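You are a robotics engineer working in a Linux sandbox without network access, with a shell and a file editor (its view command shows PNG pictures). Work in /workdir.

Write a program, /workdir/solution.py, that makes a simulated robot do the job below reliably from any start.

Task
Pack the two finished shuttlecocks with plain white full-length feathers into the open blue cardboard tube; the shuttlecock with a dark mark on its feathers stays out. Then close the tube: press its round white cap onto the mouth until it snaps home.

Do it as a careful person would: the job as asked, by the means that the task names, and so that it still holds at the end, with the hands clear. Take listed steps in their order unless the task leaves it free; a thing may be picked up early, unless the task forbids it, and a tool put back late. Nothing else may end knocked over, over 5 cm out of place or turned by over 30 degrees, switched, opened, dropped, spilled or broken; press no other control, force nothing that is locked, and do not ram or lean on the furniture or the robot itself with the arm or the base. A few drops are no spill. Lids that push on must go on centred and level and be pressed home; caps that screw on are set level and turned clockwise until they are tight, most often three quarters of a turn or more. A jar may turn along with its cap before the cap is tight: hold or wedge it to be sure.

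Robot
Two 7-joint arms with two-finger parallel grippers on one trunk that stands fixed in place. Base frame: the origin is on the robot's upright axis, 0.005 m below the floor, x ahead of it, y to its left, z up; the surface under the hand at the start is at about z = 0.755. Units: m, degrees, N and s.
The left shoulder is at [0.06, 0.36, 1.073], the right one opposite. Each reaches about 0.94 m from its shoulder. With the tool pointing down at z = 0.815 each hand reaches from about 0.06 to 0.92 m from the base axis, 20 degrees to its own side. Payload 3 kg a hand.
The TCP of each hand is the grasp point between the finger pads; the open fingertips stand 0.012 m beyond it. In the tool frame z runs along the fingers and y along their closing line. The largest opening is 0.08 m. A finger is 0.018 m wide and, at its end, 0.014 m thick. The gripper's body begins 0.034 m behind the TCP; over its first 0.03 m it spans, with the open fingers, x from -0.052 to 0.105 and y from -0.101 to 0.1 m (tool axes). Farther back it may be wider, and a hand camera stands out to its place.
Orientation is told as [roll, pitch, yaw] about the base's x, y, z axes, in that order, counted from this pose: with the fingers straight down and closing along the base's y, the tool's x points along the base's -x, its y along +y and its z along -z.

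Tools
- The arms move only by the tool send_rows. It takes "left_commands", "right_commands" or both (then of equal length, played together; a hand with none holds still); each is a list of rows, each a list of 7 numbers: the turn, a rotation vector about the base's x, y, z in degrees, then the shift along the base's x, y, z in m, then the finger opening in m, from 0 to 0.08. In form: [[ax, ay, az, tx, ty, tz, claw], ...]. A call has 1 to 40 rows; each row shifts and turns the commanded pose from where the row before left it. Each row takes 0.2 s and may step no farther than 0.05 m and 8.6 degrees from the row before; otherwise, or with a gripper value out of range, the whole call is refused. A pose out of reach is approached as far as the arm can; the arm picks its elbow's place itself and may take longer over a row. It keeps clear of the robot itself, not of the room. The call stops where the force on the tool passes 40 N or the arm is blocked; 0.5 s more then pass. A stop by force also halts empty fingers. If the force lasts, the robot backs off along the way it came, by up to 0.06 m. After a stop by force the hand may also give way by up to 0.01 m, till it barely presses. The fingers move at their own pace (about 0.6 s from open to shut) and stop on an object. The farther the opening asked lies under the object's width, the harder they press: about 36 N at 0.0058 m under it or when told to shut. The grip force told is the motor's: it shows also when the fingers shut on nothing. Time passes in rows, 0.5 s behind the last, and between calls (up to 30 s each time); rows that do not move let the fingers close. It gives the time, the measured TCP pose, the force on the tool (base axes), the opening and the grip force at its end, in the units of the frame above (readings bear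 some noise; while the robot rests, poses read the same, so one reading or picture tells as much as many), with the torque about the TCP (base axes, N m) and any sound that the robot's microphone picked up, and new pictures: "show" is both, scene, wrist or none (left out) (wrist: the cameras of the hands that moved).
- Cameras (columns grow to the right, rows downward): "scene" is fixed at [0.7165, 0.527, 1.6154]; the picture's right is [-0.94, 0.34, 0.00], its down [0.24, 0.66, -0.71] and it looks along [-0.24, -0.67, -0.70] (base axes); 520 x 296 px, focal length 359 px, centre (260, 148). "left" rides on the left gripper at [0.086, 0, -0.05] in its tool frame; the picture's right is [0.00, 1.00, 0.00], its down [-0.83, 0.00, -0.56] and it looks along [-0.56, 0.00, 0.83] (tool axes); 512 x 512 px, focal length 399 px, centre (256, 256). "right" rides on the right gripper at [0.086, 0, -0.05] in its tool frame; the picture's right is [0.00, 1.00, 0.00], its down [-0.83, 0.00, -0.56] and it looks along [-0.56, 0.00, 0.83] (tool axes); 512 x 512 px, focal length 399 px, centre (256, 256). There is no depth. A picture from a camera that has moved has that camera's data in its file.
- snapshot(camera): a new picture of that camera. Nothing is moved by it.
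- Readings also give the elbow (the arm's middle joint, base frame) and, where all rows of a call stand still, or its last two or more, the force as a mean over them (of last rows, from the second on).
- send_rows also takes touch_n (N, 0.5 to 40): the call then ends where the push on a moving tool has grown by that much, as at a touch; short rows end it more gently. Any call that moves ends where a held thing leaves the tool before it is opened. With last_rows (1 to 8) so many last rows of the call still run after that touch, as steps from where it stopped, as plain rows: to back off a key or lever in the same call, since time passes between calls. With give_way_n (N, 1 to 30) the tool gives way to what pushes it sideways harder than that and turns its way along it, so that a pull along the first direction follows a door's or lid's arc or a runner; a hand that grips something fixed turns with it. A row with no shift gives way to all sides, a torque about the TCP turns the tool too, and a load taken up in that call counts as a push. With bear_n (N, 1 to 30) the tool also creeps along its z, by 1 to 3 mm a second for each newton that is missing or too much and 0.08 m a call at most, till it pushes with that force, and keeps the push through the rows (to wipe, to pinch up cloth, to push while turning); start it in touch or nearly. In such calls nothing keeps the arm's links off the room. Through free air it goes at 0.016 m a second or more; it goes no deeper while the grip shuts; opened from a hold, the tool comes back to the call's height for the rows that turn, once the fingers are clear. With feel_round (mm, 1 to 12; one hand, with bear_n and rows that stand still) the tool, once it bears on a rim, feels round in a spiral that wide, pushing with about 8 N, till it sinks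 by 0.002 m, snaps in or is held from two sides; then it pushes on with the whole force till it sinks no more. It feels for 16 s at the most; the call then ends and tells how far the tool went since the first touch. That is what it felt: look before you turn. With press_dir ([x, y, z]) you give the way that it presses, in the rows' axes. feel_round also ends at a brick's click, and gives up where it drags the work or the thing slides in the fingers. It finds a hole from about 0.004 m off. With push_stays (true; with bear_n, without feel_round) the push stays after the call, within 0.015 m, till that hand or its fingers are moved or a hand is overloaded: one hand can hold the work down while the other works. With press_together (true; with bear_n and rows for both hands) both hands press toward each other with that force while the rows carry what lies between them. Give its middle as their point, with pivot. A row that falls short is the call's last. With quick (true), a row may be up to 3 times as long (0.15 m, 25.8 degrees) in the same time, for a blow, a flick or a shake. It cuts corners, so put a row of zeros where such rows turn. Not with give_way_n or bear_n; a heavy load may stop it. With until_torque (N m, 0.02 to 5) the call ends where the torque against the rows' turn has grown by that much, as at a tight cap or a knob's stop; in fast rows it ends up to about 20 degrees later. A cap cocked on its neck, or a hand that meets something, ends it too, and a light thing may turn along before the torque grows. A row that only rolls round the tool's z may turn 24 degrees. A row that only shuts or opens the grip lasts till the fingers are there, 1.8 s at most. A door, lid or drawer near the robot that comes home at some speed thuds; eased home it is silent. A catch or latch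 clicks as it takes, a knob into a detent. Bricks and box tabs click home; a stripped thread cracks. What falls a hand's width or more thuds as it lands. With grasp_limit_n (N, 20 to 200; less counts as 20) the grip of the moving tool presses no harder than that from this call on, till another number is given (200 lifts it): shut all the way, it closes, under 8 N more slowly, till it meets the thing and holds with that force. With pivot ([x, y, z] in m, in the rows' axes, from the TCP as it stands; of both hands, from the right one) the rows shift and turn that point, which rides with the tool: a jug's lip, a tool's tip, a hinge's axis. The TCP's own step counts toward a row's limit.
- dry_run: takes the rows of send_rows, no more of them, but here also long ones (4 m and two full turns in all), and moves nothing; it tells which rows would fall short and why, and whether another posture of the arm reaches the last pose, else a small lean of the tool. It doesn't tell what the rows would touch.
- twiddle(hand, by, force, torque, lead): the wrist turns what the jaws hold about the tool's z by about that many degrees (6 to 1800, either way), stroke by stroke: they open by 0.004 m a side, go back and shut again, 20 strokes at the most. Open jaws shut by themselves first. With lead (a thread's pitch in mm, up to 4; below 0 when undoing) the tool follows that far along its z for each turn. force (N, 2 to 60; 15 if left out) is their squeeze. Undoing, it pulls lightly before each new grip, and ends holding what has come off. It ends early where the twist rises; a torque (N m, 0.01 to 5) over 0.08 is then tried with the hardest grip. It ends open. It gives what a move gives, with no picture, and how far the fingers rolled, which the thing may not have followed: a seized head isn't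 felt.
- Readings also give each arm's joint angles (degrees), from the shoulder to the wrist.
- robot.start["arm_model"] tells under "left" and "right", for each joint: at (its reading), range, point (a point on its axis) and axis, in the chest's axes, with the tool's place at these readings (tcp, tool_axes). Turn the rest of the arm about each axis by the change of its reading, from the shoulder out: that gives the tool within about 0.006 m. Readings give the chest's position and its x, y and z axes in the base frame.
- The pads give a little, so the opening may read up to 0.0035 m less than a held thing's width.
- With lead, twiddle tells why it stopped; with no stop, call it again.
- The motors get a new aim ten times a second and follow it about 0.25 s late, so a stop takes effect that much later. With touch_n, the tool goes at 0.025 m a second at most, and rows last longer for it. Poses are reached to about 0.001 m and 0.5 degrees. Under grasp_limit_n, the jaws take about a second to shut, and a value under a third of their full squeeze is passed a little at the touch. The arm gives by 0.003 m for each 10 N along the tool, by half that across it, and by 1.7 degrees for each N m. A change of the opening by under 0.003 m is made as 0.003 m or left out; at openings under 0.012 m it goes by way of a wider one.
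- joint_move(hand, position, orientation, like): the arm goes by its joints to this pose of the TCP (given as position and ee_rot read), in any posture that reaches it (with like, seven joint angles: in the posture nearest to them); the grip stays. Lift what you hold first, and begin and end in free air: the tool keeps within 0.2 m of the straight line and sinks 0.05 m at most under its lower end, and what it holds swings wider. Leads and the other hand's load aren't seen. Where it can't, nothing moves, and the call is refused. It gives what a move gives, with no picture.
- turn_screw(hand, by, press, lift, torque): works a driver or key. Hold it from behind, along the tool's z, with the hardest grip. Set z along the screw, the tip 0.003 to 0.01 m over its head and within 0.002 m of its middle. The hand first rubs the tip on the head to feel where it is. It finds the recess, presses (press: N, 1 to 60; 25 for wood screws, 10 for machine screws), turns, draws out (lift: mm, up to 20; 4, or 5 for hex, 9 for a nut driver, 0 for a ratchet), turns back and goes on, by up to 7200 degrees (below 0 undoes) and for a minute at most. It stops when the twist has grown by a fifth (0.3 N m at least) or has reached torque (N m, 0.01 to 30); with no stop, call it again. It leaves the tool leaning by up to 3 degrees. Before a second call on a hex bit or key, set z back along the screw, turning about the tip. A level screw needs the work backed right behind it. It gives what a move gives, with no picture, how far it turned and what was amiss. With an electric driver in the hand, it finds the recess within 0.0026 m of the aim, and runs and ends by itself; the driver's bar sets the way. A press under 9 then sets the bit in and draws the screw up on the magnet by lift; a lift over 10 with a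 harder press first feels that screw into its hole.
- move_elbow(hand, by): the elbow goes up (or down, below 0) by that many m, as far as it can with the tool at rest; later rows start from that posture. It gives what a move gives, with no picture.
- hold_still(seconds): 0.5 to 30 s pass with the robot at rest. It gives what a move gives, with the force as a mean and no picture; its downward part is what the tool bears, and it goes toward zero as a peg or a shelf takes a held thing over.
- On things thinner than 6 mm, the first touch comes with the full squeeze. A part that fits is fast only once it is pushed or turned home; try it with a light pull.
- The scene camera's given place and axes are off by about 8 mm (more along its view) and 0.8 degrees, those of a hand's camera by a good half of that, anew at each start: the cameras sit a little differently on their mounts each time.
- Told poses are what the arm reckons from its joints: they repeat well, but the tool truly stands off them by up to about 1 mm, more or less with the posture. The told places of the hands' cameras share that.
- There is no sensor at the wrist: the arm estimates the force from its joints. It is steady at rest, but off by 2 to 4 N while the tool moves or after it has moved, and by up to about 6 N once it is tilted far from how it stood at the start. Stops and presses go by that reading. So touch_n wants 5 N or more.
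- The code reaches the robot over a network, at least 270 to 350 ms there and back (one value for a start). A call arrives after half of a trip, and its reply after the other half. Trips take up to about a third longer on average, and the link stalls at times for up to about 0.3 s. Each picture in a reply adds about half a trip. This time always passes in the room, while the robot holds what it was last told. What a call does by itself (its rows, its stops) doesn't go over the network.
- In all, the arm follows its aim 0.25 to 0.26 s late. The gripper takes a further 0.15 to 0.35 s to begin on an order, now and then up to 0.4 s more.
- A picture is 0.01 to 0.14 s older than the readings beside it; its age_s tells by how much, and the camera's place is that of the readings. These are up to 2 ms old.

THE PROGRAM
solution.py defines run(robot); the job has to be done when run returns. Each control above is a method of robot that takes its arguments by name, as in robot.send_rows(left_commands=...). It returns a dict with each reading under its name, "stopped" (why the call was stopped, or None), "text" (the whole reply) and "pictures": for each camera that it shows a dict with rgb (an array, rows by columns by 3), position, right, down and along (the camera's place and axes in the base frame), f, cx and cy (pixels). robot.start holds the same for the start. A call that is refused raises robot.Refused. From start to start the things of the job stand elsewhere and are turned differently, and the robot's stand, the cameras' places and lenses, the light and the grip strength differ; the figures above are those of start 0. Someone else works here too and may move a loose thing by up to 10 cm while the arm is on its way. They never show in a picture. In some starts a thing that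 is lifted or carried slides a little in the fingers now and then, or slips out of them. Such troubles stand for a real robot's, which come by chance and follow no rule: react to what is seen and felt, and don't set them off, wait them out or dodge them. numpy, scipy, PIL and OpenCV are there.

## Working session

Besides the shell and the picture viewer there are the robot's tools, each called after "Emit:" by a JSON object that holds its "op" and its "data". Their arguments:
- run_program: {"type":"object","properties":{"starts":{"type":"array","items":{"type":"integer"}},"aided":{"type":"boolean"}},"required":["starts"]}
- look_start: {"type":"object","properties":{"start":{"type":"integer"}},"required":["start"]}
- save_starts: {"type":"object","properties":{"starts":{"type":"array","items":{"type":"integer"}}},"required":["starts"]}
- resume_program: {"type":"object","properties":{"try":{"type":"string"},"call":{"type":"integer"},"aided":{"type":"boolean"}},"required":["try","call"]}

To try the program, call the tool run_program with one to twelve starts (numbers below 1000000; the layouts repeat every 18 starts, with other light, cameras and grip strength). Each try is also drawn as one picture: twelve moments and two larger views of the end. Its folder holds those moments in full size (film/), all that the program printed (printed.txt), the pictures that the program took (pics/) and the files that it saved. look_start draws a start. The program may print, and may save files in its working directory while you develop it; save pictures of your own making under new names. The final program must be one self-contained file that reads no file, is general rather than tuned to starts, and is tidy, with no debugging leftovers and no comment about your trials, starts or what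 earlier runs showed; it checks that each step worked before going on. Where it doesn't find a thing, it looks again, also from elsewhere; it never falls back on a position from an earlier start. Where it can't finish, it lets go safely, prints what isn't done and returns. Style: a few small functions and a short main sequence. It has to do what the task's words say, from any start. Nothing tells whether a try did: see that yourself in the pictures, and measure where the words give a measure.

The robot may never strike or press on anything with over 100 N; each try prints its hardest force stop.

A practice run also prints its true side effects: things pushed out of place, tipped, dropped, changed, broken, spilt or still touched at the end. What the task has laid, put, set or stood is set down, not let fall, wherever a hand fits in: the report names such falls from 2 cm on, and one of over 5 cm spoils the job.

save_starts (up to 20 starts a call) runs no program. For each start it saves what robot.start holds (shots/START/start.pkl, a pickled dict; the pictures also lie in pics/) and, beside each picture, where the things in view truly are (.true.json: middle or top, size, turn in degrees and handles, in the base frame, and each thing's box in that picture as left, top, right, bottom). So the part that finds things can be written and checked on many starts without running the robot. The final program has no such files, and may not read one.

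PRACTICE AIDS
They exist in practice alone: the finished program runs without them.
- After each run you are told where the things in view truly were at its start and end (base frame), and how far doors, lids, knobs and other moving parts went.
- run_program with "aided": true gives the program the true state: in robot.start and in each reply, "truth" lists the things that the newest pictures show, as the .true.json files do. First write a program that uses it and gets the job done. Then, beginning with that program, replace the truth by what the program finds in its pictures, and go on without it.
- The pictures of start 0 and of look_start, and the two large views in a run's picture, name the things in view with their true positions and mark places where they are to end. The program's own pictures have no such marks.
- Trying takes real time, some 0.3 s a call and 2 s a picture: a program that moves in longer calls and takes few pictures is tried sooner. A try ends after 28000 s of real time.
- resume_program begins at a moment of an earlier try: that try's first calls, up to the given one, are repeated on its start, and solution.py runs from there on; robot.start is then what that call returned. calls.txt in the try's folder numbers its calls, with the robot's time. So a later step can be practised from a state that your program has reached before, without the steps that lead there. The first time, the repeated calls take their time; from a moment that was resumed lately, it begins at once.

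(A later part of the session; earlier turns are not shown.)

Emit:
{"op": "run_program", "data": {"starts": [0,2,3,4,6,8,10,11,12,14,15,16], "aided": true}}

```text
start 0: the program ran to its end; ended at 97 s after 58 calls; force stops 0; side effects: none; picture: runs/016_start0/film.png
truly, at the start (base frame, m): shuttlecock middle [0.488, 0.161, 0.797], turned -38.0 degrees; shuttlecock tube middle [0.775, -0.131, 0.87], turned 76.0 degrees; shuttlecock middle [0.567, -0.033, 0.797], turned -56.0 degrees
truly, at the end (base frame, m): shuttlecock middle [0.777, -0.129, 0.801], turned -49.0 degrees; shuttlecock tube middle [0.776, -0.131, 0.87], turned 76.0 degrees; shuttlecock middle [0.777, -0.131, 0.826], turned -72.0 degrees; tube cap middle [0.776, -0.131, 0.981], turned -97.0 degrees; feather middle [0.788, -0.29, 0.757], turned 111.0 degrees; stalk frame middle [0.646, -0.342, 0.774], turned 92.0 degrees; stalk frame middle [0.646, -0.352, 0.772], turned 92.0 degrees; feather middle [0.552, -0.334, 0.762], turned 120.0 degrees; spoilt feather middle [0.79, 0.219, 0.761], turned -89.0 degrees; spoilt feather middle [0.766, 0.224, 0.761], turned -91.0 degrees; waste tray middle [0.757, 0.217, 0.772], turned -92.0 degrees; spoilt feather middle [0.75, 0.229, 0.761], turned -89.0 degrees; spoilt feather middle [0.725, 0.233, 0.761], turned -92.0 degrees

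start 2: the program ran to its end; ended at 103 s after 58 calls; force stops 0; side effects: none; picture: runs/016_start2/film.png
truly, at the start (base frame, m): shuttlecock middle [0.43, 0.256, 0.795], turned 131.0 degrees; shuttlecock tube middle [0.578, 0.183, 0.867], turned -19.0 degrees; shuttlecock middle [0.448, 0.06, 0.795], turned 173.0 degrees
truly, at the end (base frame, m): shuttlecock tube middle [0.579, 0.183, 0.867], turned -19.0 degrees; tube cap middle [0.579, 0.183, 0.978], turned -72.0 degrees; spoilt feather middle [0.624, 0.349, 0.759], turned -86.0 degrees; waste tray middle [0.658, 0.336, 0.77], turned -86.0 degrees; spoilt feather middle [0.649, 0.347, 0.759], turned -83.0 degrees; spoilt feather middle [0.666, 0.344, 0.759], turned -86.0 degrees; spoilt feather middle [0.69, 0.342, 0.759], turned -83.0 degrees

start 3: the program ran to its end; ended at 92 s after 48 calls; force stops 0; side effects: none; picture: runs/016_start3/film.png
truly, at the start (base frame, m): shuttlecock middle [0.483, 0.223, 0.79], turned -126.0 degrees; shuttlecock tube middle [0.656, -0.078, 0.862], turned -131.0 degrees; shuttlecock middle [0.496, 0.063, 0.79], turned -26.0 degrees
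truly, at the end (base frame, m): shuttlecock tube middle [0.657, -0.078, 0.862], turned -131.0 degrees; shuttlecock middle [0.65, -0.082, 0.818], turned -27.0 degrees; tube cap middle [0.657, -0.078, 0.973], turned -87.0 degrees; feather middle [0.813, -0.319, 0.75], turned 113.0 degrees; stalk frame middle [0.672, -0.376, 0.767], turned 94.0 degrees; stalk frame middle [0.673, -0.386, 0.764], turned 94.0 degrees; stalk frame middle [0.673, -0.396, 0.762], turned 94.0 degrees; waste tray middle [0.683, 0.247, 0.765], turned -90.0 degrees

start 4: the program ran to its end; ended at 89 s after 48 calls; force stops 0; side effects: none; picture: runs/016_start4/film.png
truly, at the start (base frame, m): shuttlecock middle [0.598, 0.12, 0.795], turned 12.0 degrees; shuttlecock tube middle [0.644, -0.099, 0.868], turned 175.0 degrees; shuttlecock middle [0.517, 0.024, 0.795], turned -101.0 degrees
truly, at the end (base frame, m): shuttlecock middle [0.648, -0.098, 0.799], turned 8.0 degrees; shuttlecock tube middle [0.644, -0.099, 0.868], turned 175.0 degrees; tube cap middle [0.644, -0.099, 0.979], turned -87.0 degrees; feather middle [0.542, -0.258, 0.755], turned -58.0 degrees; feather middle [0.785, -0.331, 0.755], turned 109.0 degrees; waste tray middle [0.707, 0.242, 0.77], turned -94.0 degrees

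start 6: the program ran to its end; ended at 84 s after 48 calls; force stops 0; side effects: none; picture: runs/016_start6/film.png
truly, at the start (base frame, m): shuttlecock middle [0.699, 0.107, 0.79], turned -1.0 degrees; shuttlecock tube middle [0.796, -0.058, 0.862], turned -74.0 degrees; shuttlecock middle [0.512, -0.083, 0.79], turned 140.0 degrees; feather middle [0.601, -0.416, 0.763], turned 170.0 degrees; feather middle [0.589, -0.425, 0.766], turned -178.0 degrees; feather middle [0.58, -0.397, 0.762], turned -156.0 degrees; stalk frame middle [0.671, -0.367, 0.767], turned 92.0 degrees; feather middle [0.591, -0.422, 0.762], turned 149.0 degrees; feather middle [0.565, -0.407, 0.765], turned 155.0 degrees; feather middle [0.564, -0.425, 0.765], turned 173.0 degrees; stalk frame middle [0.671, -0.376, 0.765], turned 92.0 degrees; feather middle [0.586, -0.409, 0.757], turned -159.0 degrees; feather middle [0.568, -0.434, 0.76], turned 124.0 degrees; stalk frame middle [0.671, -0.386, 0.762], turned 92.0 degrees; feather middle [0.572, -0.386, 0.758], turned 176.0 degrees; feather middle [0.575, -0.366, 0.756], turned 118.0 degrees
truly, at the end (base frame, m): shuttlecock middle [0.796, -0.053, 0.794], turned -5.0 degrees; shuttlecock tube middle [0.797, -0.057, 0.862], turned -74.0 degrees; shuttlecock middle [0.796, -0.054, 0.819], turned 134.0 degrees; tube cap middle [0.797, -0.057, 0.973], turned -91.0 degrees; waste tray middle [0.855, 0.25, 0.765], turned -92.0 degrees; spoilt feather middle [0.864, 0.257, 0.754], turned -92.0 degrees; spoilt feather middle [0.887, 0.252, 0.754], turned -89.0 degrees; spoilt feather middle [0.847, 0.262, 0.754], turned -89.0 degrees; spoilt feather middle [0.823, 0.267, 0.754], turned -92.0 degrees

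start 8: the program ran to its end; ended at 86 s after 48 calls; force stops 0; side effects: none; picture: runs/016_start8/film.png
truly, at the start (base frame, m): shuttlecock middle [0.537, 0.093, 0.791], turned -155.0 degrees; shuttlecock tube middle [0.774, 0.032, 0.864], turned -48.0 degrees; shuttlecock middle [0.63, 0.125, 0.791], turned 177.0 degrees; tube cap middle [0.562, -0.121, 0.756], turned -91.0 degrees
truly, at the end (base frame, m): shuttlecock tube middle [0.775, 0.032, 0.864], turned -48.0 degrees; tube cap middle [0.775, 0.032, 0.975], turned -71.0 degrees; waste tray middle [0.737, 0.246, 0.766], turned -91.0 degrees; feather middle [0.595, -0.26, 0.751], turned -55.0 degrees; feather middle [0.841, -0.322, 0.751], turned 112.0 degrees

start 10: the program ran to its end; ended at 90 s after 53 calls; force stops 0; side effects: none; picture: runs/016_start10/film.png
truly, at the start (base frame, m): shuttlecock middle [0.701, 0.312, 0.799], turned 29.0 degrees; shuttlecock tube middle [0.658, 0.115, 0.872], turned 115.0 degrees; shuttlecock middle [0.693, 0.218, 0.799], turned 95.0 degrees
truly, at the end (base frame, m): shuttlecock tube middle [0.658, 0.115, 0.872], turned 115.0 degrees; tube cap middle [0.658, 0.115, 0.983], turned -86.0 degrees; spoilt feather middle [0.786, 0.275, 0.763], turned -93.0 degrees; spoilt feather middle [0.81, 0.27, 0.763], turned -90.0 degrees; waste tray middle [0.818, 0.259, 0.774], turned -93.0 degrees; spoilt feather middle [0.827, 0.265, 0.763], turned -93.0 degrees; spoilt feather middle [0.851, 0.26, 0.763], turned -90.0 degrees; feather middle [0.501, -0.413, 0.775], turned 172.0 degrees; feather middle [0.497, -0.447, 0.768], turned -143.0 degrees; feather middle [0.525, -0.413, 0.776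], turned -178.0 degrees; feather middle [0.507, -0.446, 0.769], turned -148.0 degrees; feather middle [0.473, -0.401, 0.767], turned -125.0 degrees; feather middle [0.505, -0.422, 0.769], turned 123.0 degrees; feather middle [0.502, -0.395, 0.774], turned 154.0 degrees; feather middle [0.49, -0.443, 0.759], turned -173.0 degrees; feather middle [0.508, -0.428, 0.766], turned 162.0 degrees

start 11: the program ran to its end; ended at 96 s after 53 calls; force stops 0; side effects: none; picture: runs/016_start11/film.png
truly, at the start (base frame, m): shuttlecock middle [0.575, 0.201, 0.798], turned -56.0 degrees; shuttlecock tube middle [0.792, 0.06, 0.87], turned -125.0 degrees; shuttlecock middle [0.446, 0.012, 0.798], turned 171.0 degrees
truly, at the end (base frame, m): shuttlecock tube middle [0.793, 0.06, 0.87], turned -125.0 degrees; tube cap middle [0.793, 0.06, 0.981], turned -71.0 degrees; spoilt feather middle [0.713, 0.252, 0.762], turned -94.0 degrees; waste tray middle [0.704, 0.245, 0.773], turned -94.0 degrees; feather middle [0.531, -0.429, 0.773], turned 171.0 degrees; feather middle [0.503, -0.417, 0.766], turned -127.0 degrees; feather middle [0.526, -0.463, 0.766], turned -145.0 degrees; feather middle [0.555, -0.431, 0.774], turned -180.0 degrees; feather middle [0.536, -0.463, 0.767], turned -150.0 degrees; feather middle [0.532, -0.412, 0.773], turned 153.0 degrees; feather middle [0.534, -0.439, 0.768], turned 122.0 degrees

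start 12: the program ran to its end; ended at 80 s after 48 calls; force stops 0; side effects: none; picture: runs/016_start12/film.png
truly, at the start (base frame, m): shuttlecock middle [0.648, 0.025, 0.787], turned 66.0 degrees; shuttlecock tube middle [0.71, -0.107, 0.86], turned -30.0 degrees; shuttlecock middle [0.573, -0.08, 0.787], turned 63.0 degrees
truly, at the end (base frame, m): shuttlecock middle [0.71, -0.11, 0.792], turned 12.0 degrees; shuttlecock tube middle [0.71, -0.107, 0.86], turned -30.0 degrees; shuttlecock middle [0.711, -0.109, 0.817], turned 71.0 degrees; tube cap middle [0.71, -0.107, 0.971], turned -94.0 degrees; waste tray middle [0.786, 0.169, 0.762], turned -97.0 degrees; spoilt feather middle [0.795, 0.175, 0.751], turned -97.0 degrees; spoilt feather middle [0.779, 0.181, 0.751], turned -94.0 degrees; spoilt feather middle [0.818, 0.168, 0.751], turned -94.0 degrees; spoilt feather middle [0.755, 0.188, 0.751], turned -97.0 degrees; feather middle [0.799, -0.403, 0.747], turned 106.0 degrees

start 14: the program ran to its end; ended at 86 s after 48 calls; force stops 0; side effects: none; picture: runs/016_start14/film.png
truly, at the start (base frame, m): shuttlecock middle [0.676, 0.133, 0.788], turned 141.0 degrees; shuttlecock tube middle [0.685, -0.02, 0.861], turned -164.0 degrees; shuttlecock middle [0.5, 0.101, 0.788], turned -84.0 degrees
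truly, at the end (base frame, m): shuttlecock tube middle [0.685, -0.02, 0.861], turned -164.0 degrees; shuttlecock middle [0.685, -0.02, 0.817], turned -85.0 degrees; tube cap middle [0.685, -0.02, 0.972], turned -99.0 degrees; feather middle [0.845, -0.276, 0.748], turned 114.0 degrees; stalk frame middle [0.706, -0.336, 0.765], turned 95.0 degrees; waste tray middle [0.728, 0.288, 0.763], turned -88.0 degrees; spoilt feather middle [0.76, 0.292, 0.752], turned -85.0 degrees; stalk frame middle [0.707, -0.346, 0.763], turned 95.0 degrees; stalk frame middle [0.707, -0.355, 0.761], turned 95.0 degrees

start 15: the program ran to its end; ended at 94 s after 53 calls; force stops 0; side effects: none; picture: runs/016_start15/film.png
truly, at the start (base frame, m): shuttlecock middle [0.476, 0.322, 0.788], turned 48.0 degrees; shuttlecock tube middle [0.724, 0.039, 0.861], turned -17.0 degrees; shuttlecock middle [0.428, -0.041, 0.788], turned -55.0 degrees
truly, at the end (base frame, m): shuttlecock tube middle [0.724, 0.039, 0.861], turned -17.0 degrees; shuttlecock middle [0.724, 0.035, 0.817], turned -42.0 degrees; tube cap middle [0.724, 0.039, 0.972], turned -111.0 degrees; spoilt feather middle [0.783, 0.321, 0.752], turned -88.0 degrees; waste tray middle [0.817, 0.307, 0.763], turned -88.0 degrees; spoilt feather middle [0.808, 0.318, 0.752], turned -85.0 degrees; spoilt feather middle [0.825, 0.315, 0.752], turned -88.0 degrees; spoilt feather middle [0.849, 0.311, 0.752], turned -85.0 degrees; feather middle [0.812, -0.26, 0.748], turned 115.0 degrees; stalk frame middle [0.673, -0.322, 0.765], turned 96.0 degrees

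start 16: the program ran to its end; ended at 86 s after 48 calls; force stops 0; side effects: none; picture: runs/016_start16/film.png
truly, at the start (base frame, m): shuttlecock middle [0.75, -0.057, 0.788], turned -13.0 degrees; shuttlecock tube middle [0.84, 0.075, 0.86], turned 97.0 degrees; shuttlecock middle [0.472, 0.165, 0.788], turned 120.0 degrees
truly, at the end (base frame, m): shuttlecock tube middle [0.84, 0.075, 0.86], turned 97.0 degrees; tube cap middle [0.84, 0.075, 0.971], turned -85.0 degrees; waste tray middle [0.859, 0.209, 0.763], turned -95.0 degrees; spoilt feather middle [0.892, 0.209, 0.752], turned -92.0 degrees
```

```bash
cd /workdir; for d in runs/016_*; do echo $d $(grep -c captouch $d/log.txt) $(grep -c snap $d/log.txt) $(grep -E "MOVED|SETBACK" $d/log.txt | cut -c1-100) $(grep -E "^(cap)?over" $d/log.txt | sed -E "s/.*\] (0\.[0-9]+) \[.*/\1/"); done
```

```text
runs/016_start0 3 1 0.0645 0.0663 0.0781
runs/016_start10 2 1 0.067 0.0663 0.0785
runs/016_start11 2 1 0.0661 0.0665 0.0787
runs/016_start12 1 1 0.0652 0.065 0.0785
runs/016_start14 1 1 0.0667 0.0667 0.0789
runs/016_start15 2 1 0.0643 0.0643 0.0782
runs/016_start16 1 1 0.0664 0.0664 0.0787
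runs/016_start2 3 1 0.0667 0.0663 0.079
runs/016_start3 1 1 0.0643 0.0666 0.0781
runs/016_start4 1 1 0.0659 0.0655 0.0781
runs/016_start6 1 1 0.0653 0.0655 0.078
runs/016_start8 1 1 0.067 0.0667 0.0784
```

```bash
cd /workdir && ls && ls src dev runs && cat src/1_head.py src/2_view.py src/3_tube.py
```

```text
dev
pics
runs
shots
solution.py
src
start0
dev:
a.py
b.py
ba.pkl
ba.py
base.py
lib.py
m.png
mont.py
sheet.py
sheet0.png
sheet1.png
sheet2.png
sheet3.png
sheet4.png
sheet5.png
truth_run.py

runs:
002_start0
003_start7
004_start7
005_start7
006_start7
007_start7
008_start7
009_start7
010_start7
011_start7
012_start1
013_start21
013_start22
013_start3
013_start4
014_start1
014_start10
015_start1
015_start13
015_start5
015_start9
016_start0
016_start10
016_start11
016_start12
016_start14
016_start15
016_start16
016_start2
016_start3
016_start4
016_start6
016_start8

src:
1_head.py
2_view.py
3_tube.py
4_white.py
6_arm.py
"""Pack the plain shuttlecocks into the blue tube, then press the cap on until it snaps."""
from collections import namedtuple
from functools import cached_property

import cv2
import numpy as np
from scipy.ndimage import gaussian_filter1d, map_coordinates, maximum_filter
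from scipy.optimize import least_squares
from scipy.spatial.transform import Rotation

# Sizes of the things (m).
TUBE_RADIUS, TUBE_HEIGHT, COLLAR_HEIGHT = 0.0365, 0.23, 0.018
CAP_RADIUS, CAP_HEIGHT = 0.0397, 0.014
SKIRT_RADIUS, CORK_RADIUS, SHUTTLE_HEIGHT = 0.0325, 0.0135, 0.085
TRAY_HEIGHT = 0.04
LYING_SLOPE = np.radians(15.5)

# The hand in its tool frame (m).
OPEN = 0.08
PAD_TIP_EDGES = np.array([[0.0075, -0.044, 0.0109], [0.0075, 0.044, 0.0109]])
PAD_INNER_CORNERS = np.array([[-0.0056, -0.04, 0.0122], [-0.0056, 0.04, 0.0122]])
HAND_BALLS = np.array(  # x, y, z, radius: fingers, palm, camera, flange
    [(0, side * y, z, r) for side in (-1, 1) for y, z, r in ((0.046, 0.001, 0.011), (0.055, -0.025, 0.014))]
    + [(0, y, z, 0.03) for y in np.linspace(-0.078, 0.078, 7) for z in (-0.058, -0.095)]
    + [(-0.035, 0, -0.063, 0.025), (0.095, 0, -0.069, 0.021), (0.055, 0, -0.085, 0.015)]
    + [(-0.05, y, -0.133, 0.025) for y in (-0.05, 0.05)] + [(0, 0, z, 0.05) for z in (-0.14, -0.19, -0.25)])

# The arm (m): from the TCP to the wrist, its two links, and how near and far the wrist works from the shoulder.
WRIST_BACK, WRIST_ASIDE, UPPER_ARM, FOREARM = 0.207, 0.088, 0.327, 0.393
FOLDED, STRETCHED = 0.3, 0.712

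UP = np.array([0.0, 0.0, 1.0])

Pose = namedtuple("Pose", "point pitch yaw")
Thing = namedtuple("Thing", "kind top axis score")


class Setback(Exception):
    """A step did not go as planned."""


# ---------------------------------------------------------------- geometry

def tool_axes(pitch, yaw, roll=0.0):
    """The tool's x, y and z as columns."""
    return Rotation.from_euler("xyz", [roll, pitch, yaw], degrees=True).as_matrix() * [-1, 1, -1]


def heading(yaw):
    return np.array([np.cos(np.radians(yaw)), np.sin(np.radians(yaw)), 0.0])


def bearing(vector):
    return np.degrees(np.arctan2(vector[1], vector[0]))


def unit(vectors):
    return vectors / np.linalg.norm(vectors, axis=-1, keepdims=True)


def spokes(count, axis=UP):
    """Unit vectors spread evenly round an axis."""
    first = unit(np.cross(axis, np.eye(3)[np.argmin(np.abs(axis))]))
    angles = np.linspace(0, 2 * np.pi, count, endpoint=False)[:, None]
    return np.cos(angles) * first + np.sin(angles) * np.cross(axis, first)


# ---------------------------------------------------------------- cameras

def blobs(mask, least=30):
    """Pixels (column, row) of each connected patch, the largest first."""
    _, labels, stats, _ = cv2.connectedComponentsWithStats(mask.astype(np.uint8))
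    order = 1 + np.argsort(-stats[1:, cv2.CC_STAT_AREA])
    return [np.argwhere(labels == k)[:, ::-1] for k in order[:6] if stats[k, cv2.CC_STAT_AREA] >= least]


def opened(mask, size):
    return cv2.morphologyEx(mask.astype(np.uint8), cv2.MORPH_OPEN, np.ones((size, size))) > 0


def grown(mask, by):
    return cv2.distanceTransform((~mask).astype(np.uint8), cv2.DIST_L2, 5) <= by


def ramp(values, zero, one):
    return np.clip((values - zero) / (one - zero), 0, 1)


def sample(image, pixels):
    """The image's values at fractional pixels; 0 outside it."""
    return map_coordinates(image, [pixels[..., 1] - 0.5, pixels[..., 0] - 0.5], output=float, order=1)


class View:
    """One picture with its camera. `mount` corrects the told camera: a shift in its own axes and a roll."""

    def __init__(self, picture, mount=np.zeros(4)):
        told = np.column_stack([picture["right"], picture["down"], picture["along"]])
        self.eye = picture["position"] + told @ mount[:3]
        self.axes = told @ Rotation.from_rotvec([0, 0, mount[3]]).as_matrix()
        self.focal, self.centre = picture["f"], np.array([picture["cx"], picture["cy"]])
        self.rgb = np.asarray(picture["rgb"], np.float32)
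        smooth = cv2.GaussianBlur(self.rgb, (0, 0), 1.2) + 4
        red, green, blue = np.moveaxis(np.log(smooth), 2, 0)
        self.light = smooth.max(axis=2)
        self.coolness = blue - (red + green) / 2
        self.blue = blue - red > 0.5
        self.red = red - green > 0.55
        self.brown = (red - blue > 0.45) & (green - blue > 0.3 * (red - blue))

    @cached_property
    def tint(self):
        """How much cooler than the cream bench each pixel is."""
        pale = self.coolness[(self.light > 60) & ~self.red & ~self.brown]
        bench = np.median(pale[pale < np.percentile(pale, 8) + 0.035])
        return self.coolness - bench

    @cached_property
    def white(self):
        """From 0 to 1: cooler than the bench, but not as cool as the wall."""
        return (ramp(self.tint, 0.025, 0.055) * ramp(self.tint, 0.145, 0.125) * (self.light > 60)).astype(np.float32)

    def project(self, points):
        local = (points - self.eye) @ self.axes
        return self.centre + self.focal * local[..., :2] / np.maximum(local[..., 2:], 1e-3)

    def scale(self, point):
        """Pixels per metre at a point."""
        return self.focal / max((point - self.eye) @ self.axes[:, 2], 0.03)

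    def ray(self, pixel):
        return self.axes @ np.append((pixel - self.centre) / self.focal, 1.0)

    def on_level(self, pixel, height):
        ray = self.ray(pixel)
        return self.eye + ray * (height - self.eye[2]) / min(ray[2], -1e-3)

    def within(self, pixels, margin=2):
        return np.all((pixels > margin) & (pixels < 2 * self.centre - margin), axis=-1)


def falling_edge(profile):
    """Fractional index of the steepest fall in a profile."""
    fall = -np.diff(gaussian_filter1d(profile, 0.7))
    weight = np.maximum(fall - 0.4 * fall.max(), 1e-9) * (np.abs(np.arange(len(fall)) - fall.argmax()) <= 2)
    return 1 + weight @ np.arange(len(fall)) / weight.sum()


def pad_marks(half):
    """Innermost column and top row of the black finger pad in the right half of a picture."""
    dark = cv2.GaussianBlur(half, (0, 0), 1.5) < 0.6 * np.median(half[300:, :100])
    dark[:310] = dark[:, :90] = False
    for pad in blobs(opened(dark, 7), 3000):
        left, top, _, height = cv2.boundingRect(pad.astype(np.int32))
        if top > 310 and left > 90 and 80 < height < 130:
            column = min(falling_edge(half[top + k:top + k + 7, left - 6:left + 7].mean(0)) for k in range(20, 34, 3))
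            row = falling_edge(half[top - 6:top + 7, left + 18:left + 38].mean(1))
            return left - 6 + column, top - 6 + row
    return None


def fit_mount(picture, tcp, axes):
    """The camera's error on its mount, from where the open pads show in its picture."""
    light = np.asarray(picture["rgb"], float).max(axis=2)
    middle = light.shape[1] // 2
    left, right = pad_marks(light[:, middle - 1::-1]), pad_marks(light[:, middle:])
    if left is None or right is None:
        return None
    told = np.column_stack([picture["right"], picture["down"], picture["along"]])
    marks = (tcp + np.vstack([PAD_INNER_CORNERS, PAD_TIP_EDGES]) @ axes.T - picture["position"]) @ told
    seen = np.array([-left[0], right[0], left[1] - picture["cy"], right[1] - picture["cy"]]) / picture["f"]

    def misfit(mount):
        local = (marks - mount[:3]) @ Rotation.from_rotvec([0, 0, mount[3]]).as_matrix()
        return local[range(4), [0, 0, 1, 1]] / local[:, 2] - seen

    mount = least_squares(misfit, np.zeros(4)).x
    return mount if abs(mount[3]) < 0.02 and np.linalg.norm(mount[:3]) < 0.03 else None


# ---------------------------------------------------------------- finding the tube

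def find_edges(view, inside, pixels, normals, reach):
    """Where the mask `inside` ends along each normal, set on the sharpest change of colour; and which are clear."""
    steps = np.arange(-reach - 4, reach + 4.1, 0.25)
    lines = pixels[:, None] + normals[:, None] * steps[:, None]
    leaving = -gaussian_filter1d(sample(inside, lines), 6, order=1) * 15
    slopes = np.array([gaussian_filter1d(sample(view.rgb[..., k], lines), 3, order=1) for k in range(3)])
    change = np.linalg.norm(slopes, axis=0) / 2 + slopes[2] - slopes[0]
    change *= np.abs(steps - steps[leaving.argmax(axis=1), None]) <= 3
    edges = lines[np.arange(len(lines)), change.argmax(axis=1)]
    return edges, (leaving.max(axis=1) > 0.6) & (change.max(axis=1) > 0.6) & view.within(edges, 5)


def collar_outline(view, mouth, normals):
    """The outermost pixel of the tube's brown collar in each direction."""
    rim = mouth + TUBE_RADIUS * spokes(240)
    pixels = view.project(np.vstack([rim, rim - COLLAR_HEIGHT * UP]))
    return pixels[np.argmax(pixels @ normals.T, axis=0)]


def fit_mouth(view, mouth):
    """Refine the middle of the tube's mouth on the collar's outline; None if the picture does not bear it out."""
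    directions = spokes(90)[:, :2]
    for reach in (0.012, 0.004, 0.0015):
        pixels = collar_outline(view, mouth, directions)
        edges, clear = find_edges(view, view.brown, pixels, directions, max(2.0, reach * view.scale(mouth)))
        if clear.sum() < 40:
            return None
        edges, normals = edges[clear], directions[clear]
        fit = least_squares(lambda m: np.sum((collar_outline(view, m, normals) - edges) * normals, axis=1),
                            mouth, loss="cauchy", f_scale=max(0.5, 150 * reach), x_scale=0.001)
        mouth = fit.x
    return mouth if np.sum(np.abs(fit.fun) < 1.0) >= 48 else None


def find_tube(view, last=None):
    """The middle of the tube's mouth: a brown collar on a blue body."""
    guesses = [] if last is None else [last]
    beside_blue = grown(opened(view.blue, 3), 6)
    for patch in blobs(opened(view.brown, 3), 400):
        if beside_blue[patch[:, 1], patch[:, 0]].any():
            middle, sides, _ = cv2.minAreaRect(patch.astype(np.float32))
            guesses.append(view.eye + view.ray(np.array(middle)) * view.focal * 2 * TUBE_RADIUS / max(sides))
            if last is not None:
                guesses.append(view.on_level(np.array(middle), last[2] - COLLAR_HEIGHT / 2))
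    for k, guess in enumerate(guesses):
        mouth = fit_mouth(view, guess if guess is last else guess + COLLAR_HEIGHT / 2 * UP)
        if mouth is not None:
            return mouth
    return None
```

```bash
cd /workdir && cat src/4_white.py src/6_arm.py
```

```text
# ---------------------------------------------------------------- finding the cap and the shuttlecocks

def strip(view, thing, upper, lower):
    """Picture quads of a band round a thing, between two circles given as (depth under its top, radius)."""
    rings = [view.project(thing.top - depth * thing.axis + radius * spokes(24, thing.axis))
             for depth, radius in (upper, lower)]
    return np.stack([rings[0], np.roll(rings[0], 1, 0), np.roll(rings[1], 1, 0), rings[1]], axis=1)


def draw(view, thing):
    """How a thing would look: the corner of its patch in the picture, and masks of its white, blue and whole."""
    if thing.kind == "cap":
        layers = [(1, strip(view, thing, (0, CAP_RADIUS), (0, 0)))]
    else:
        facing = spokes(24, thing.axis) @ (view.eye - thing.top) > 0
        layers = [(1, strip(view, thing, (0.073, CORK_RADIUS), (0.083, 0.007))),
                  (1, strip(view, thing, (0.06, CORK_RADIUS), (0.073, CORK_RADIUS))),
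                  (2, strip(view, thing, (0.0635, CORK_RADIUS), (0.0675, CORK_RADIUS))[facing]),
                  (1, strip(view, thing, (0.06, CORK_RADIUS), (0.06, 0))),
                  (1, strip(view, thing, (0.002, SKIRT_RADIUS), (0.032, 0.0215)))]
    pixels = np.concatenate([quads.reshape(-1, 2) for _, quads in layers])
    if not view.within(pixels, -40).all():
        return None
    margin = int(0.007 * view.scale(thing.top)) + 2
    corner = np.floor(pixels.min(axis=0)).astype(int) - margin
    paint = np.zeros((np.ceil(pixels.max(axis=0)).astype(int) + margin - corner)[::-1], np.uint8)
    for colour, quads in [(3, [cv2.convexHull(pixels.astype(np.float32))[:, 0]])] + layers:
        for quad in quads:
            cv2.fillConvexPoly(paint, np.round((quad - corner - 0.5) * 16).astype(np.int32), colour, shift=4)
    paint[grown(paint > 0, margin) & (paint == 0)] = 3
    return corner, paint == 1, paint == 2, paint == 3


def cut(image, corner, shape):
    """A patch of an image, filled with 0 beyond its borders."""
    return cv2.warpAffine(image.astype(np.float32), np.column_stack([np.eye(2), -corner]), tuple(shape[::-1]))


def match(view, thing, reach):
    """Slide a thing over the bench to where the picture is white on it and not white round it."""
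    drawn = draw(view, thing)
    if drawn is None:
        return thing._replace(score=0.0)
    corner, white, _, around = drawn
    span = int(reach * view.scale(thing.top)) + 1
    window = cut(view.white, corner - span, np.add(white.shape, 2 * span))
    scores = cv2.matchTemplate(window, (white / white.sum() - around / around.sum()).astype(np.float32), cv2.TM_CCORR)
    _, score, _, best = cv2.minMaxLoc(scores)
    return thing._replace(top=view.on_level(view.project(thing.top) + best - span, thing.top[2]), score=score)


def guesses_at(view, pixel, bench):
    """The cap, a standing shuttlecock and lying ones, each put where it would show at a pixel."""
    yield Thing("cap", view.on_level(pixel, bench + CAP_HEIGHT), UP, 0.0)
    yield Thing("standing", view.on_level(pixel, bench + SHUTTLE_HEIGHT - 0.018) + 0.018 * UP, UP, 0.0)
    for yaw in range(0, 360, 30):
        yield lying(view.on_level(pixel, bench + 0.0265), yaw)


def lying(middle, yaw):
    """A shuttlecock on its side, given by the middle of its feathers and the way they point."""
    axis = heading(yaw) * np.cos(LYING_SLOPE) + UP * np.sin(LYING_SLOPE)
    return Thing("lying", middle + 0.018 * axis, axis, 0.0)


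def white_spots(view, bench):
    """Pixels at the middle of white patches of about a shuttlecock's size."""
    grid = np.stack(np.meshgrid(np.arange(0.2, 1.0, 0.004), np.arange(-0.8, 0.8, 0.004), [bench + 0.04]), -1)[:, :, 0]
    pixels = view.project(grid)
    white = sample(view.white, pixels)
    spots = cv2.GaussianBlur(white, (0, 0), 5) - cv2.GaussianBlur(white, (0, 0), 12)
    return pixels[(spots == maximum_filter(spots, 9)) & (spots > 0.12)]


def details(view, thing):
    drawn = draw(view, thing)
    if drawn is None:
        return 0, 0, 0, 0
    corner, white, band, around = drawn
    core = ~grown(~white, max(1.5, 0.003 * view.scale(thing.top)))
    light = cut(view.light, corner, white.shape)
    rough = np.abs(light - cv2.GaussianBlur(light, (0, 0), 0.0015 * view.scale(thing.top) + 1)) / np.maximum(light, 1)
    blue = cut(view.tint > 0.2, corner, white.shape)
    near = grown(band, 0.004 * view.scale(thing.top)) if band.any() else band
    return (cut(view.white, corner, white.shape)[core].mean(), 100 * np.median(rough[core]), blue[near].sum(), band.sum())


# ---------------------------------------------------------------- the arms

class Arm:
    """One arm with its gripper and camera."""

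    def __init__(self, robot, side):
        self.robot, self.side, self.reply = robot, side, robot.start
        self.shoulder = np.add(robot.start["chest position"], robot.start["arm_model"][side]["point"][0])
        self.claw = OPEN
        self.mounts = []
        self.first_view = self.view_of(robot.start["pictures"][side])

    @property
    def tcp(self):
        return np.array(self.reply[self.side + "_position"])

    @property
    def pose(self):
        return Pose(self.tcp, *self.reply[self.side + "_ee_rot"][1:])

    @property
    def axes(self):
        roll, pitch, yaw = self.reply[self.side + "_ee_rot"]
        return tool_axes(pitch, yaw, roll)

    @property
    def width(self):
        return self.reply[self.side + "_width"]

    @property
    def holding(self):
        return self.width > self.claw + 0.003

    def view_of(self, picture):
        """A calibrated view; every picture that shows the open pads well adds to the calibration."""
        mount = fit_mount(picture, self.tcp, self.axes) if self.claw == OPEN else None
        if mount is not None:
            self.mounts.append(mount)
        return View(picture, np.median(self.mounts or [np.zeros(4)], axis=0))

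    def look(self):
        return self.view_of(self.robot.snapshot(camera=self.side)["pictures"][self.side])

    def rows(self, poses, step=0.04):
        """Rows that lead through the poses in straight lines."""
        rows, point, axes = [], self.tcp, self.axes
        for pose in poses:
            goal = tool_axes(pose.pitch, pose.yaw)
            turn, shift = Rotation.from_matrix(goal @ axes.T).as_rotvec(degrees=True), pose.point - point
            count = int(max(np.linalg.norm(turn) / 8, np.linalg.norm(shift) / step)) + 1
            rows += [[*(turn / count).tolist(), *(shift / count).tolist(), self.claw]] * count
            point, axes = pose.point, goal
        return rows

    def send(self, rows, **options):
        """Play rows; tells why they stopped early, or None."""
        for first in range(0, len(rows), 40):
            self.reply = self.robot.send_rows(**{self.side + "_commands": rows[first:first + 40]}, **options)
            if self.reply["stopped"]:
                return self.reply["stopped"]
        return None

    def shift(self, by, step=0.04, **options):
        """Shift the hand without turning it; tells why it stopped early, or None."""
        count = int(np.linalg.norm(by) / step) + 1
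        return self.send([[0, 0, 0, *(by / count).tolist(), self.claw]] * count, **options)

    def move(self, *poses, step=0.04, **options):
        """Go through the poses; anything that keeps the hand from the last one is a setback."""
        stopped = self.send(self.rows(poses, step), **options)
        if stopped or np.linalg.norm(self.tcp - poses[-1].point) > 0.005:
            raise Setback(stopped or f"the {self.side} hand fell short")

    def travel(self, pose, height):
        """Go to a pose by way of a safe height."""
        way = [pose]
        if np.linalg.norm((pose.point - self.tcp)[:2]) > 0.02 or not np.allclose(pose[1:], self.pose[1:], atol=3):
            ends = [end._replace(point=np.append(end.point[:2], height)) for end in (self.pose, pose)
                    if end.point[2] < height - 0.002]
            way = ends + way
        self.move(*way)

    def set_claw(self, opening):
        self.claw = opening
        self.send([[0, 0, 0, 0, 0, 0, opening]] * 4, grasp_limit_n=20)

    def wrist(self, pose):
        along = tool_axes(pose.pitch, pose.yaw)[:, 2]
        flange = pose.point - WRIST_BACK * along
        inward = self.shoulder - flange
        return flange + WRIST_ASIDE * unit(inward - along * (inward @ along))

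    def stretch(self, pose):
        return np.linalg.norm(self.wrist(pose) - self.shoulder)

    def balls(self, pose):
        """Middles and radii of balls that cover the hand and the forearm, with the elbow up."""
        wrist = self.wrist(pose)
        span, inward = np.linalg.norm(self.shoulder - wrist), unit(self.shoulder - wrist)
        bend = np.arccos(np.clip((FOREARM ** 2 + span ** 2 - UPPER_ARM ** 2) / (2 * FOREARM * span), -1, 1))
        forearm = np.cos(bend) * inward + np.sin(bend) * unit(UP - inward * inward[2])
        hand = pose.point + HAND_BALLS[:, :3] @ tool_axes(pose.pitch, pose.yaw).T
        return np.vstack([hand, wrist + np.outer([0, 0.07, 0.14], forearm)]), np.append(HAND_BALLS[:, 3], [0.08] * 3)
```

```bash
cd /workdir && cat dev/truth_run.py dev/lib.py dev/mont.py dev/base.py
```

```text
import pickle
_f=open('log.txt','w')
def print(*a): _f.write(' '.join(map(str,a))+'\n'); _f.flush()
LOG=[]
def run(robot):
    try: main(robot)
    except Setback as e: print('SETBACK',e)
    finally: pickle.dump(LOG,open('views.pkl','wb'))
def main(robot):
    class R:
        start=robot.start; truth=robot.start['truth']; tag='start'
        def __getattr__(s,n):
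            def f(**k):
                r=getattr(robot,n)(**k)
                if r.get('pictures'): R.truth=r['truth']
                ex=[x[:150] for x in r['text'].split('\n') if not x.startswith(('left_','right_','chest','t:','truth','left joints','right joints','taken'))]
                if ex: print(r.get('t'),ex)
                if n=='snapshot':
                    a=arms[k['camera']=='right']
                    LOG.append(dict(tag=R.tag,side=a.side,pic=r['pictures'][a.side],tcp=a.tcp,axes=a.axes,claw=a.claw,width=a.width,truth=[t for t in r['truth'] if 'tube' in t['name'] or 'shuttle' in t['name']]))
                    print(R.tag,a.side,a.tcp,a.width,[(t['name'][-4:],t['centre'],t['tilt']) for t in LOG[-1]['truth']])
                return r
            return f
    arms=[Arm(R(),s) for s in ('left','right')]
    for a in arms: LOG.append(dict(tag='start',side=a.side,pic=robot.start['pictures'][a.side],tcp=a.tcp,axes=a.axes,claw=a.claw,width=a.width,truth=[]))
    def tops(n): return [np.array([*t['centre'][:2],t['centre'][2]+t['size'][2]/2]) for t in R.truth if t['name']==n]
    def look(a,tag): R.tag=tag; return a.look()
    def tube(): return tops('shuttlecock tube')[0]
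    def park(a): a.travel(Pose(np.array([.42,a.shoulder[1]*1.35,1.2]),0,0),tube()[2]+.1)
    def stance(a,p,pitch,rise,obst):
        best=(np.inf,0)
        for rel in range(-90,91,10):
            ps=Pose(p,pitch,bearing(p-a.shoulder)+rel)
            st=[a.stretch(ps),a.stretch(ps._replace(point=np.append(p[:2],rise)))]
            if max(st)>STRETCHED or min(st)<FOLDED: continue
            c,r=a.balls(ps); gap=.05
            for o in obst: gap=min(gap,(np.hypot(np.maximum(np.linalg.norm(c[:,:2]-o[:2],axis=1)-.0365,0),np.maximum(c[:,2]-o[2],0))-r).min())
            if gap<.004: continue
            best=min(best,((ps.yaw/90)**2*.5+(rel/90)**2*(.5-pitch/10)+2*ramp(gap,.03,0)**2+ramp(max(st),.69,.72)+ramp(min(st),.38,.3),ps.yaw))
        return best
    def plan(p,h):
        T=tube(); ob=[T]+[s for s in tops('shuttlecock') if np.linalg.norm(s[:2]-p[:2])>.03]; o=[]
        for a in arms:
            for pitch in range(0,-36,-5):
                c1,y1=stance(a,p,pitch,T[2]+h,ob); c2,y2=stance(a,T+.015*UP,pitch,T[2]+h,[])
                o.append((c1+c2-pitch/20,a.side,pitch,y1,y2))
        b=min(o); print('plan',b); a=arms[b[1]=='right']; park(arms[b[1]!='right']); return a,*b[2:]
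    cap=None
    for a,y in zip(arms,(.22,-.18)):
        a.move(Pose(np.array([.47,y,1.22]),15,0)); look(a,'survey'); cap=(tops('tube cap') or [cap])[0]
    for k in range(2):
        p=tops('shuttlecock')[k]; a,pitch,y1,y2=plan(p,.1)
        a.travel(Pose(p+.055*UP,pitch,y1),tube()[2]+.07); look(a,'near')
        if np.linalg.norm(tops('shuttlecock')[k]-p)>.005:
            print('MOVED'); p=tops('shuttlecock')[k]; a,pitch,y1,y2=plan(p,.1); a.travel(Pose(p+.055*UP,pitch,y1),tube()[2]+.07); look(a,'near')
        a.move(Pose(p-.005*UP,pitch,y1),step=.015); a.set_claw(.045)
        try: a.travel(Pose(tube()+.1*UP,pitch,y2),tube()[2]+.1)
        finally: look(a,'over')
        a.move(Pose(tube()+.1*UP,pitch,y2)); a.move(Pose(tube()+.019*UP,pitch,y2),step=.012); a.set_claw(OPEN); a.shift(.05*UP); look(a,'after')
    if not tops('tube cap'):
        park(arms[0]); arms[1].travel(Pose(np.array([.52,-.15,1.04]),0,0),1.06); look(arms[1],'find')
    p=tops('tube cap')[0]; a,pitch,y1,y2=plan(p,.05)
    a.travel(Pose(p+.08*UP,pitch,y1),tube()[2]+.07); look(a,'capnear')
    if np.linalg.norm((tops('tube cap') or [p])[0]-p)>.005:
        print('MOVED'); p=tops('tube cap')[0]; a,pitch,y1,y2=plan(p,.05); a.travel(Pose(p+.08*UP,pitch,y1),tube()[2]+.07); look(a,'capnear')
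    a.move(Pose(p+.02*UP-.03*heading(y1),pitch,y1)); a.shift(-.03*UP,step=.003,touch_n=6); print('touch',a.tcp[2]-tube()[2]+.23)
    z=a.tcp[2]+.0015; a.move(Pose(np.append(a.tcp[:2],z),pitch,y1),Pose(np.append(p[:2],z),pitch,y1),step=.004); a.set_claw(.06); look(a,'capheld')
    try: a.travel(Pose(tube()+.05*UP,pitch,y2),tube()[2]+.05)
    finally: look(a,'capover')
    for k in range(6):
        a.move(Pose(tube()+.003*UP+CAP_HEIGHT*UP+a.tcp-tops('tube cap')[0],pitch,y2),step=.01); look(a,'caphover')
        a.send([[0,0,0,0,0,0,a.claw]]*10,bear_n=8,press_dir=[0,0,-1]); look(a,'captouch')
        if tops('tube cap')[0][2]<tube()[2]+.008: break
        a.shift(.003*UP)
    else: return
    a.set_claw(OPEN); a.shift(.025*UP); a.set_claw(.03); a.shift(-.03*UP,step=.0015,touch_n=30); a.shift(.05*UP); look(a,'end')
import glob,pickle,json,time
for _f in sorted(glob.glob('/workdir/src/[0-9]*.py')): exec(compile(open(_f).read(),_f,'exec'))
np.set_printoptions(precision=2,suppress=True,linewidth=200)
def start_view(d,h):
    r=d[h+'_ee_rot']; m=fit_mount(d['pictures'][h],np.array(d[h+'_position']),tool_axes(r[1],r[2],r[0]))
    return View(d['pictures'][h],m if m is not None else np.zeros(4)),m
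import sys,cv2,numpy as np
out,cols,size=sys.argv[1],int(sys.argv[2]),int(sys.argv[3]); ims=[]
for f in sys.argv[4:]:
    im=cv2.imread(f); s=size/max(im.shape[:2]); im=cv2.resize(im,None,fx=s,fy=s,interpolation=cv2.INTER_AREA if s<1 else cv2.INTER_CUBIC)
    cv2.putText(im,'/'.join(f.split('/')[-3:])[-36:-4].replace('pics/',''),(3,12),0,.4,(0,255,255),1); ims.append(im)
H=max(i.shape[0] for i in ims); W=max(i.shape[1] for i in ims)
o=np.zeros((H*((len(ims)+cols-1)//cols),W*cols,3),np.uint8)
for k,i in enumerate(ims): o[k//cols*H:k//cols*H+i.shape[0],k%cols*W:k%cols*W+i.shape[1]]=i
cv2.imwrite(out,o)
import numpy as np, cv2, pickle
from scipy.spatial.transform import Rotation as Rot
R0=np.diag([-1.,1.,-1.])
def ori(roll=0,pitch=0,yaw=0): return Rot.from_euler('xyz',[roll,pitch,yaw],degrees=True)
class Bot:
    def __init__(s,robot):
        s.r=robot; s.last=robot.start; s.claw={h:min(.08,robot.start[h+'_width']) for h in ('left','right')}
    def pos(s,h): return np.array(s.last[h+'_position'])
    def rot(s,h): return ori(*s.last[h+'_ee_rot'])
    def rows(s,h,p=None,R=None,claw=None,step=0.04,turn=8,n=1):
        d=np.zeros(3) if p is None else np.array(p)-s.pos(h)
        v=np.zeros(3) if R is None else (R*s.rot(h).inv()).as_rotvec(degrees=True)
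        if claw is not None: s.claw[h]=claw
        n=int(max(n,np.ceil(np.linalg.norm(d)/step),np.ceil(np.linalg.norm(v)/turn)))
        return [[*map(float,v/n),*map(float,d/n),s.claw[h]]]*n
    def send(s,h,rows,**k):
        s.last=s.r.send_rows(**{h+'_commands':rows},**k); s.rep(h); return s.last
    def rep(s,h):
        l=s.last
        extra=[x for x in l['text'].split('\n') if not x.startswith(('left_','right_','chest','t:','truth','left joints','right joints'))]
        print(l['t'],h,l[h+'_position'],l[h+'_ee_rot'],'F',l[h+'_wrist_force'],'T',l[h+'_ft_torque'],'w',l[h+'_width'],l[h+'_grasp_force'],[e.replace('the commanded pose now lies on the row\'s line, as far along as the tool got','').replace('the force on the tool changed by as much as was asked','TOUCH')[:300] for e in extra])
    def go(s,h,p=None,R=None,claw=None,step=0.04,n=1,**k):
        return s.send(h,s.rows(h,p,R,claw,step,n=n),**k)
    def look(s,h,target,dist,pitch=0,yaw=0):
        R=ori(0,pitch,yaw); M=R.as_matrix()@R0
        cam=np.array(target)-dist*(M@np.array([-.56,0,.83]))
        return s.go(h,cam-M@np.array([.086,0,-.05]),R,show='wrist')
def truth(l,names=None):
    t=l.get('truth')
    if isinstance(t,dict): t=t.get('things',t)
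    for x in t or []:
        if names is None or any(n in x['name'] for n in names): print('    ',*x.values())
```

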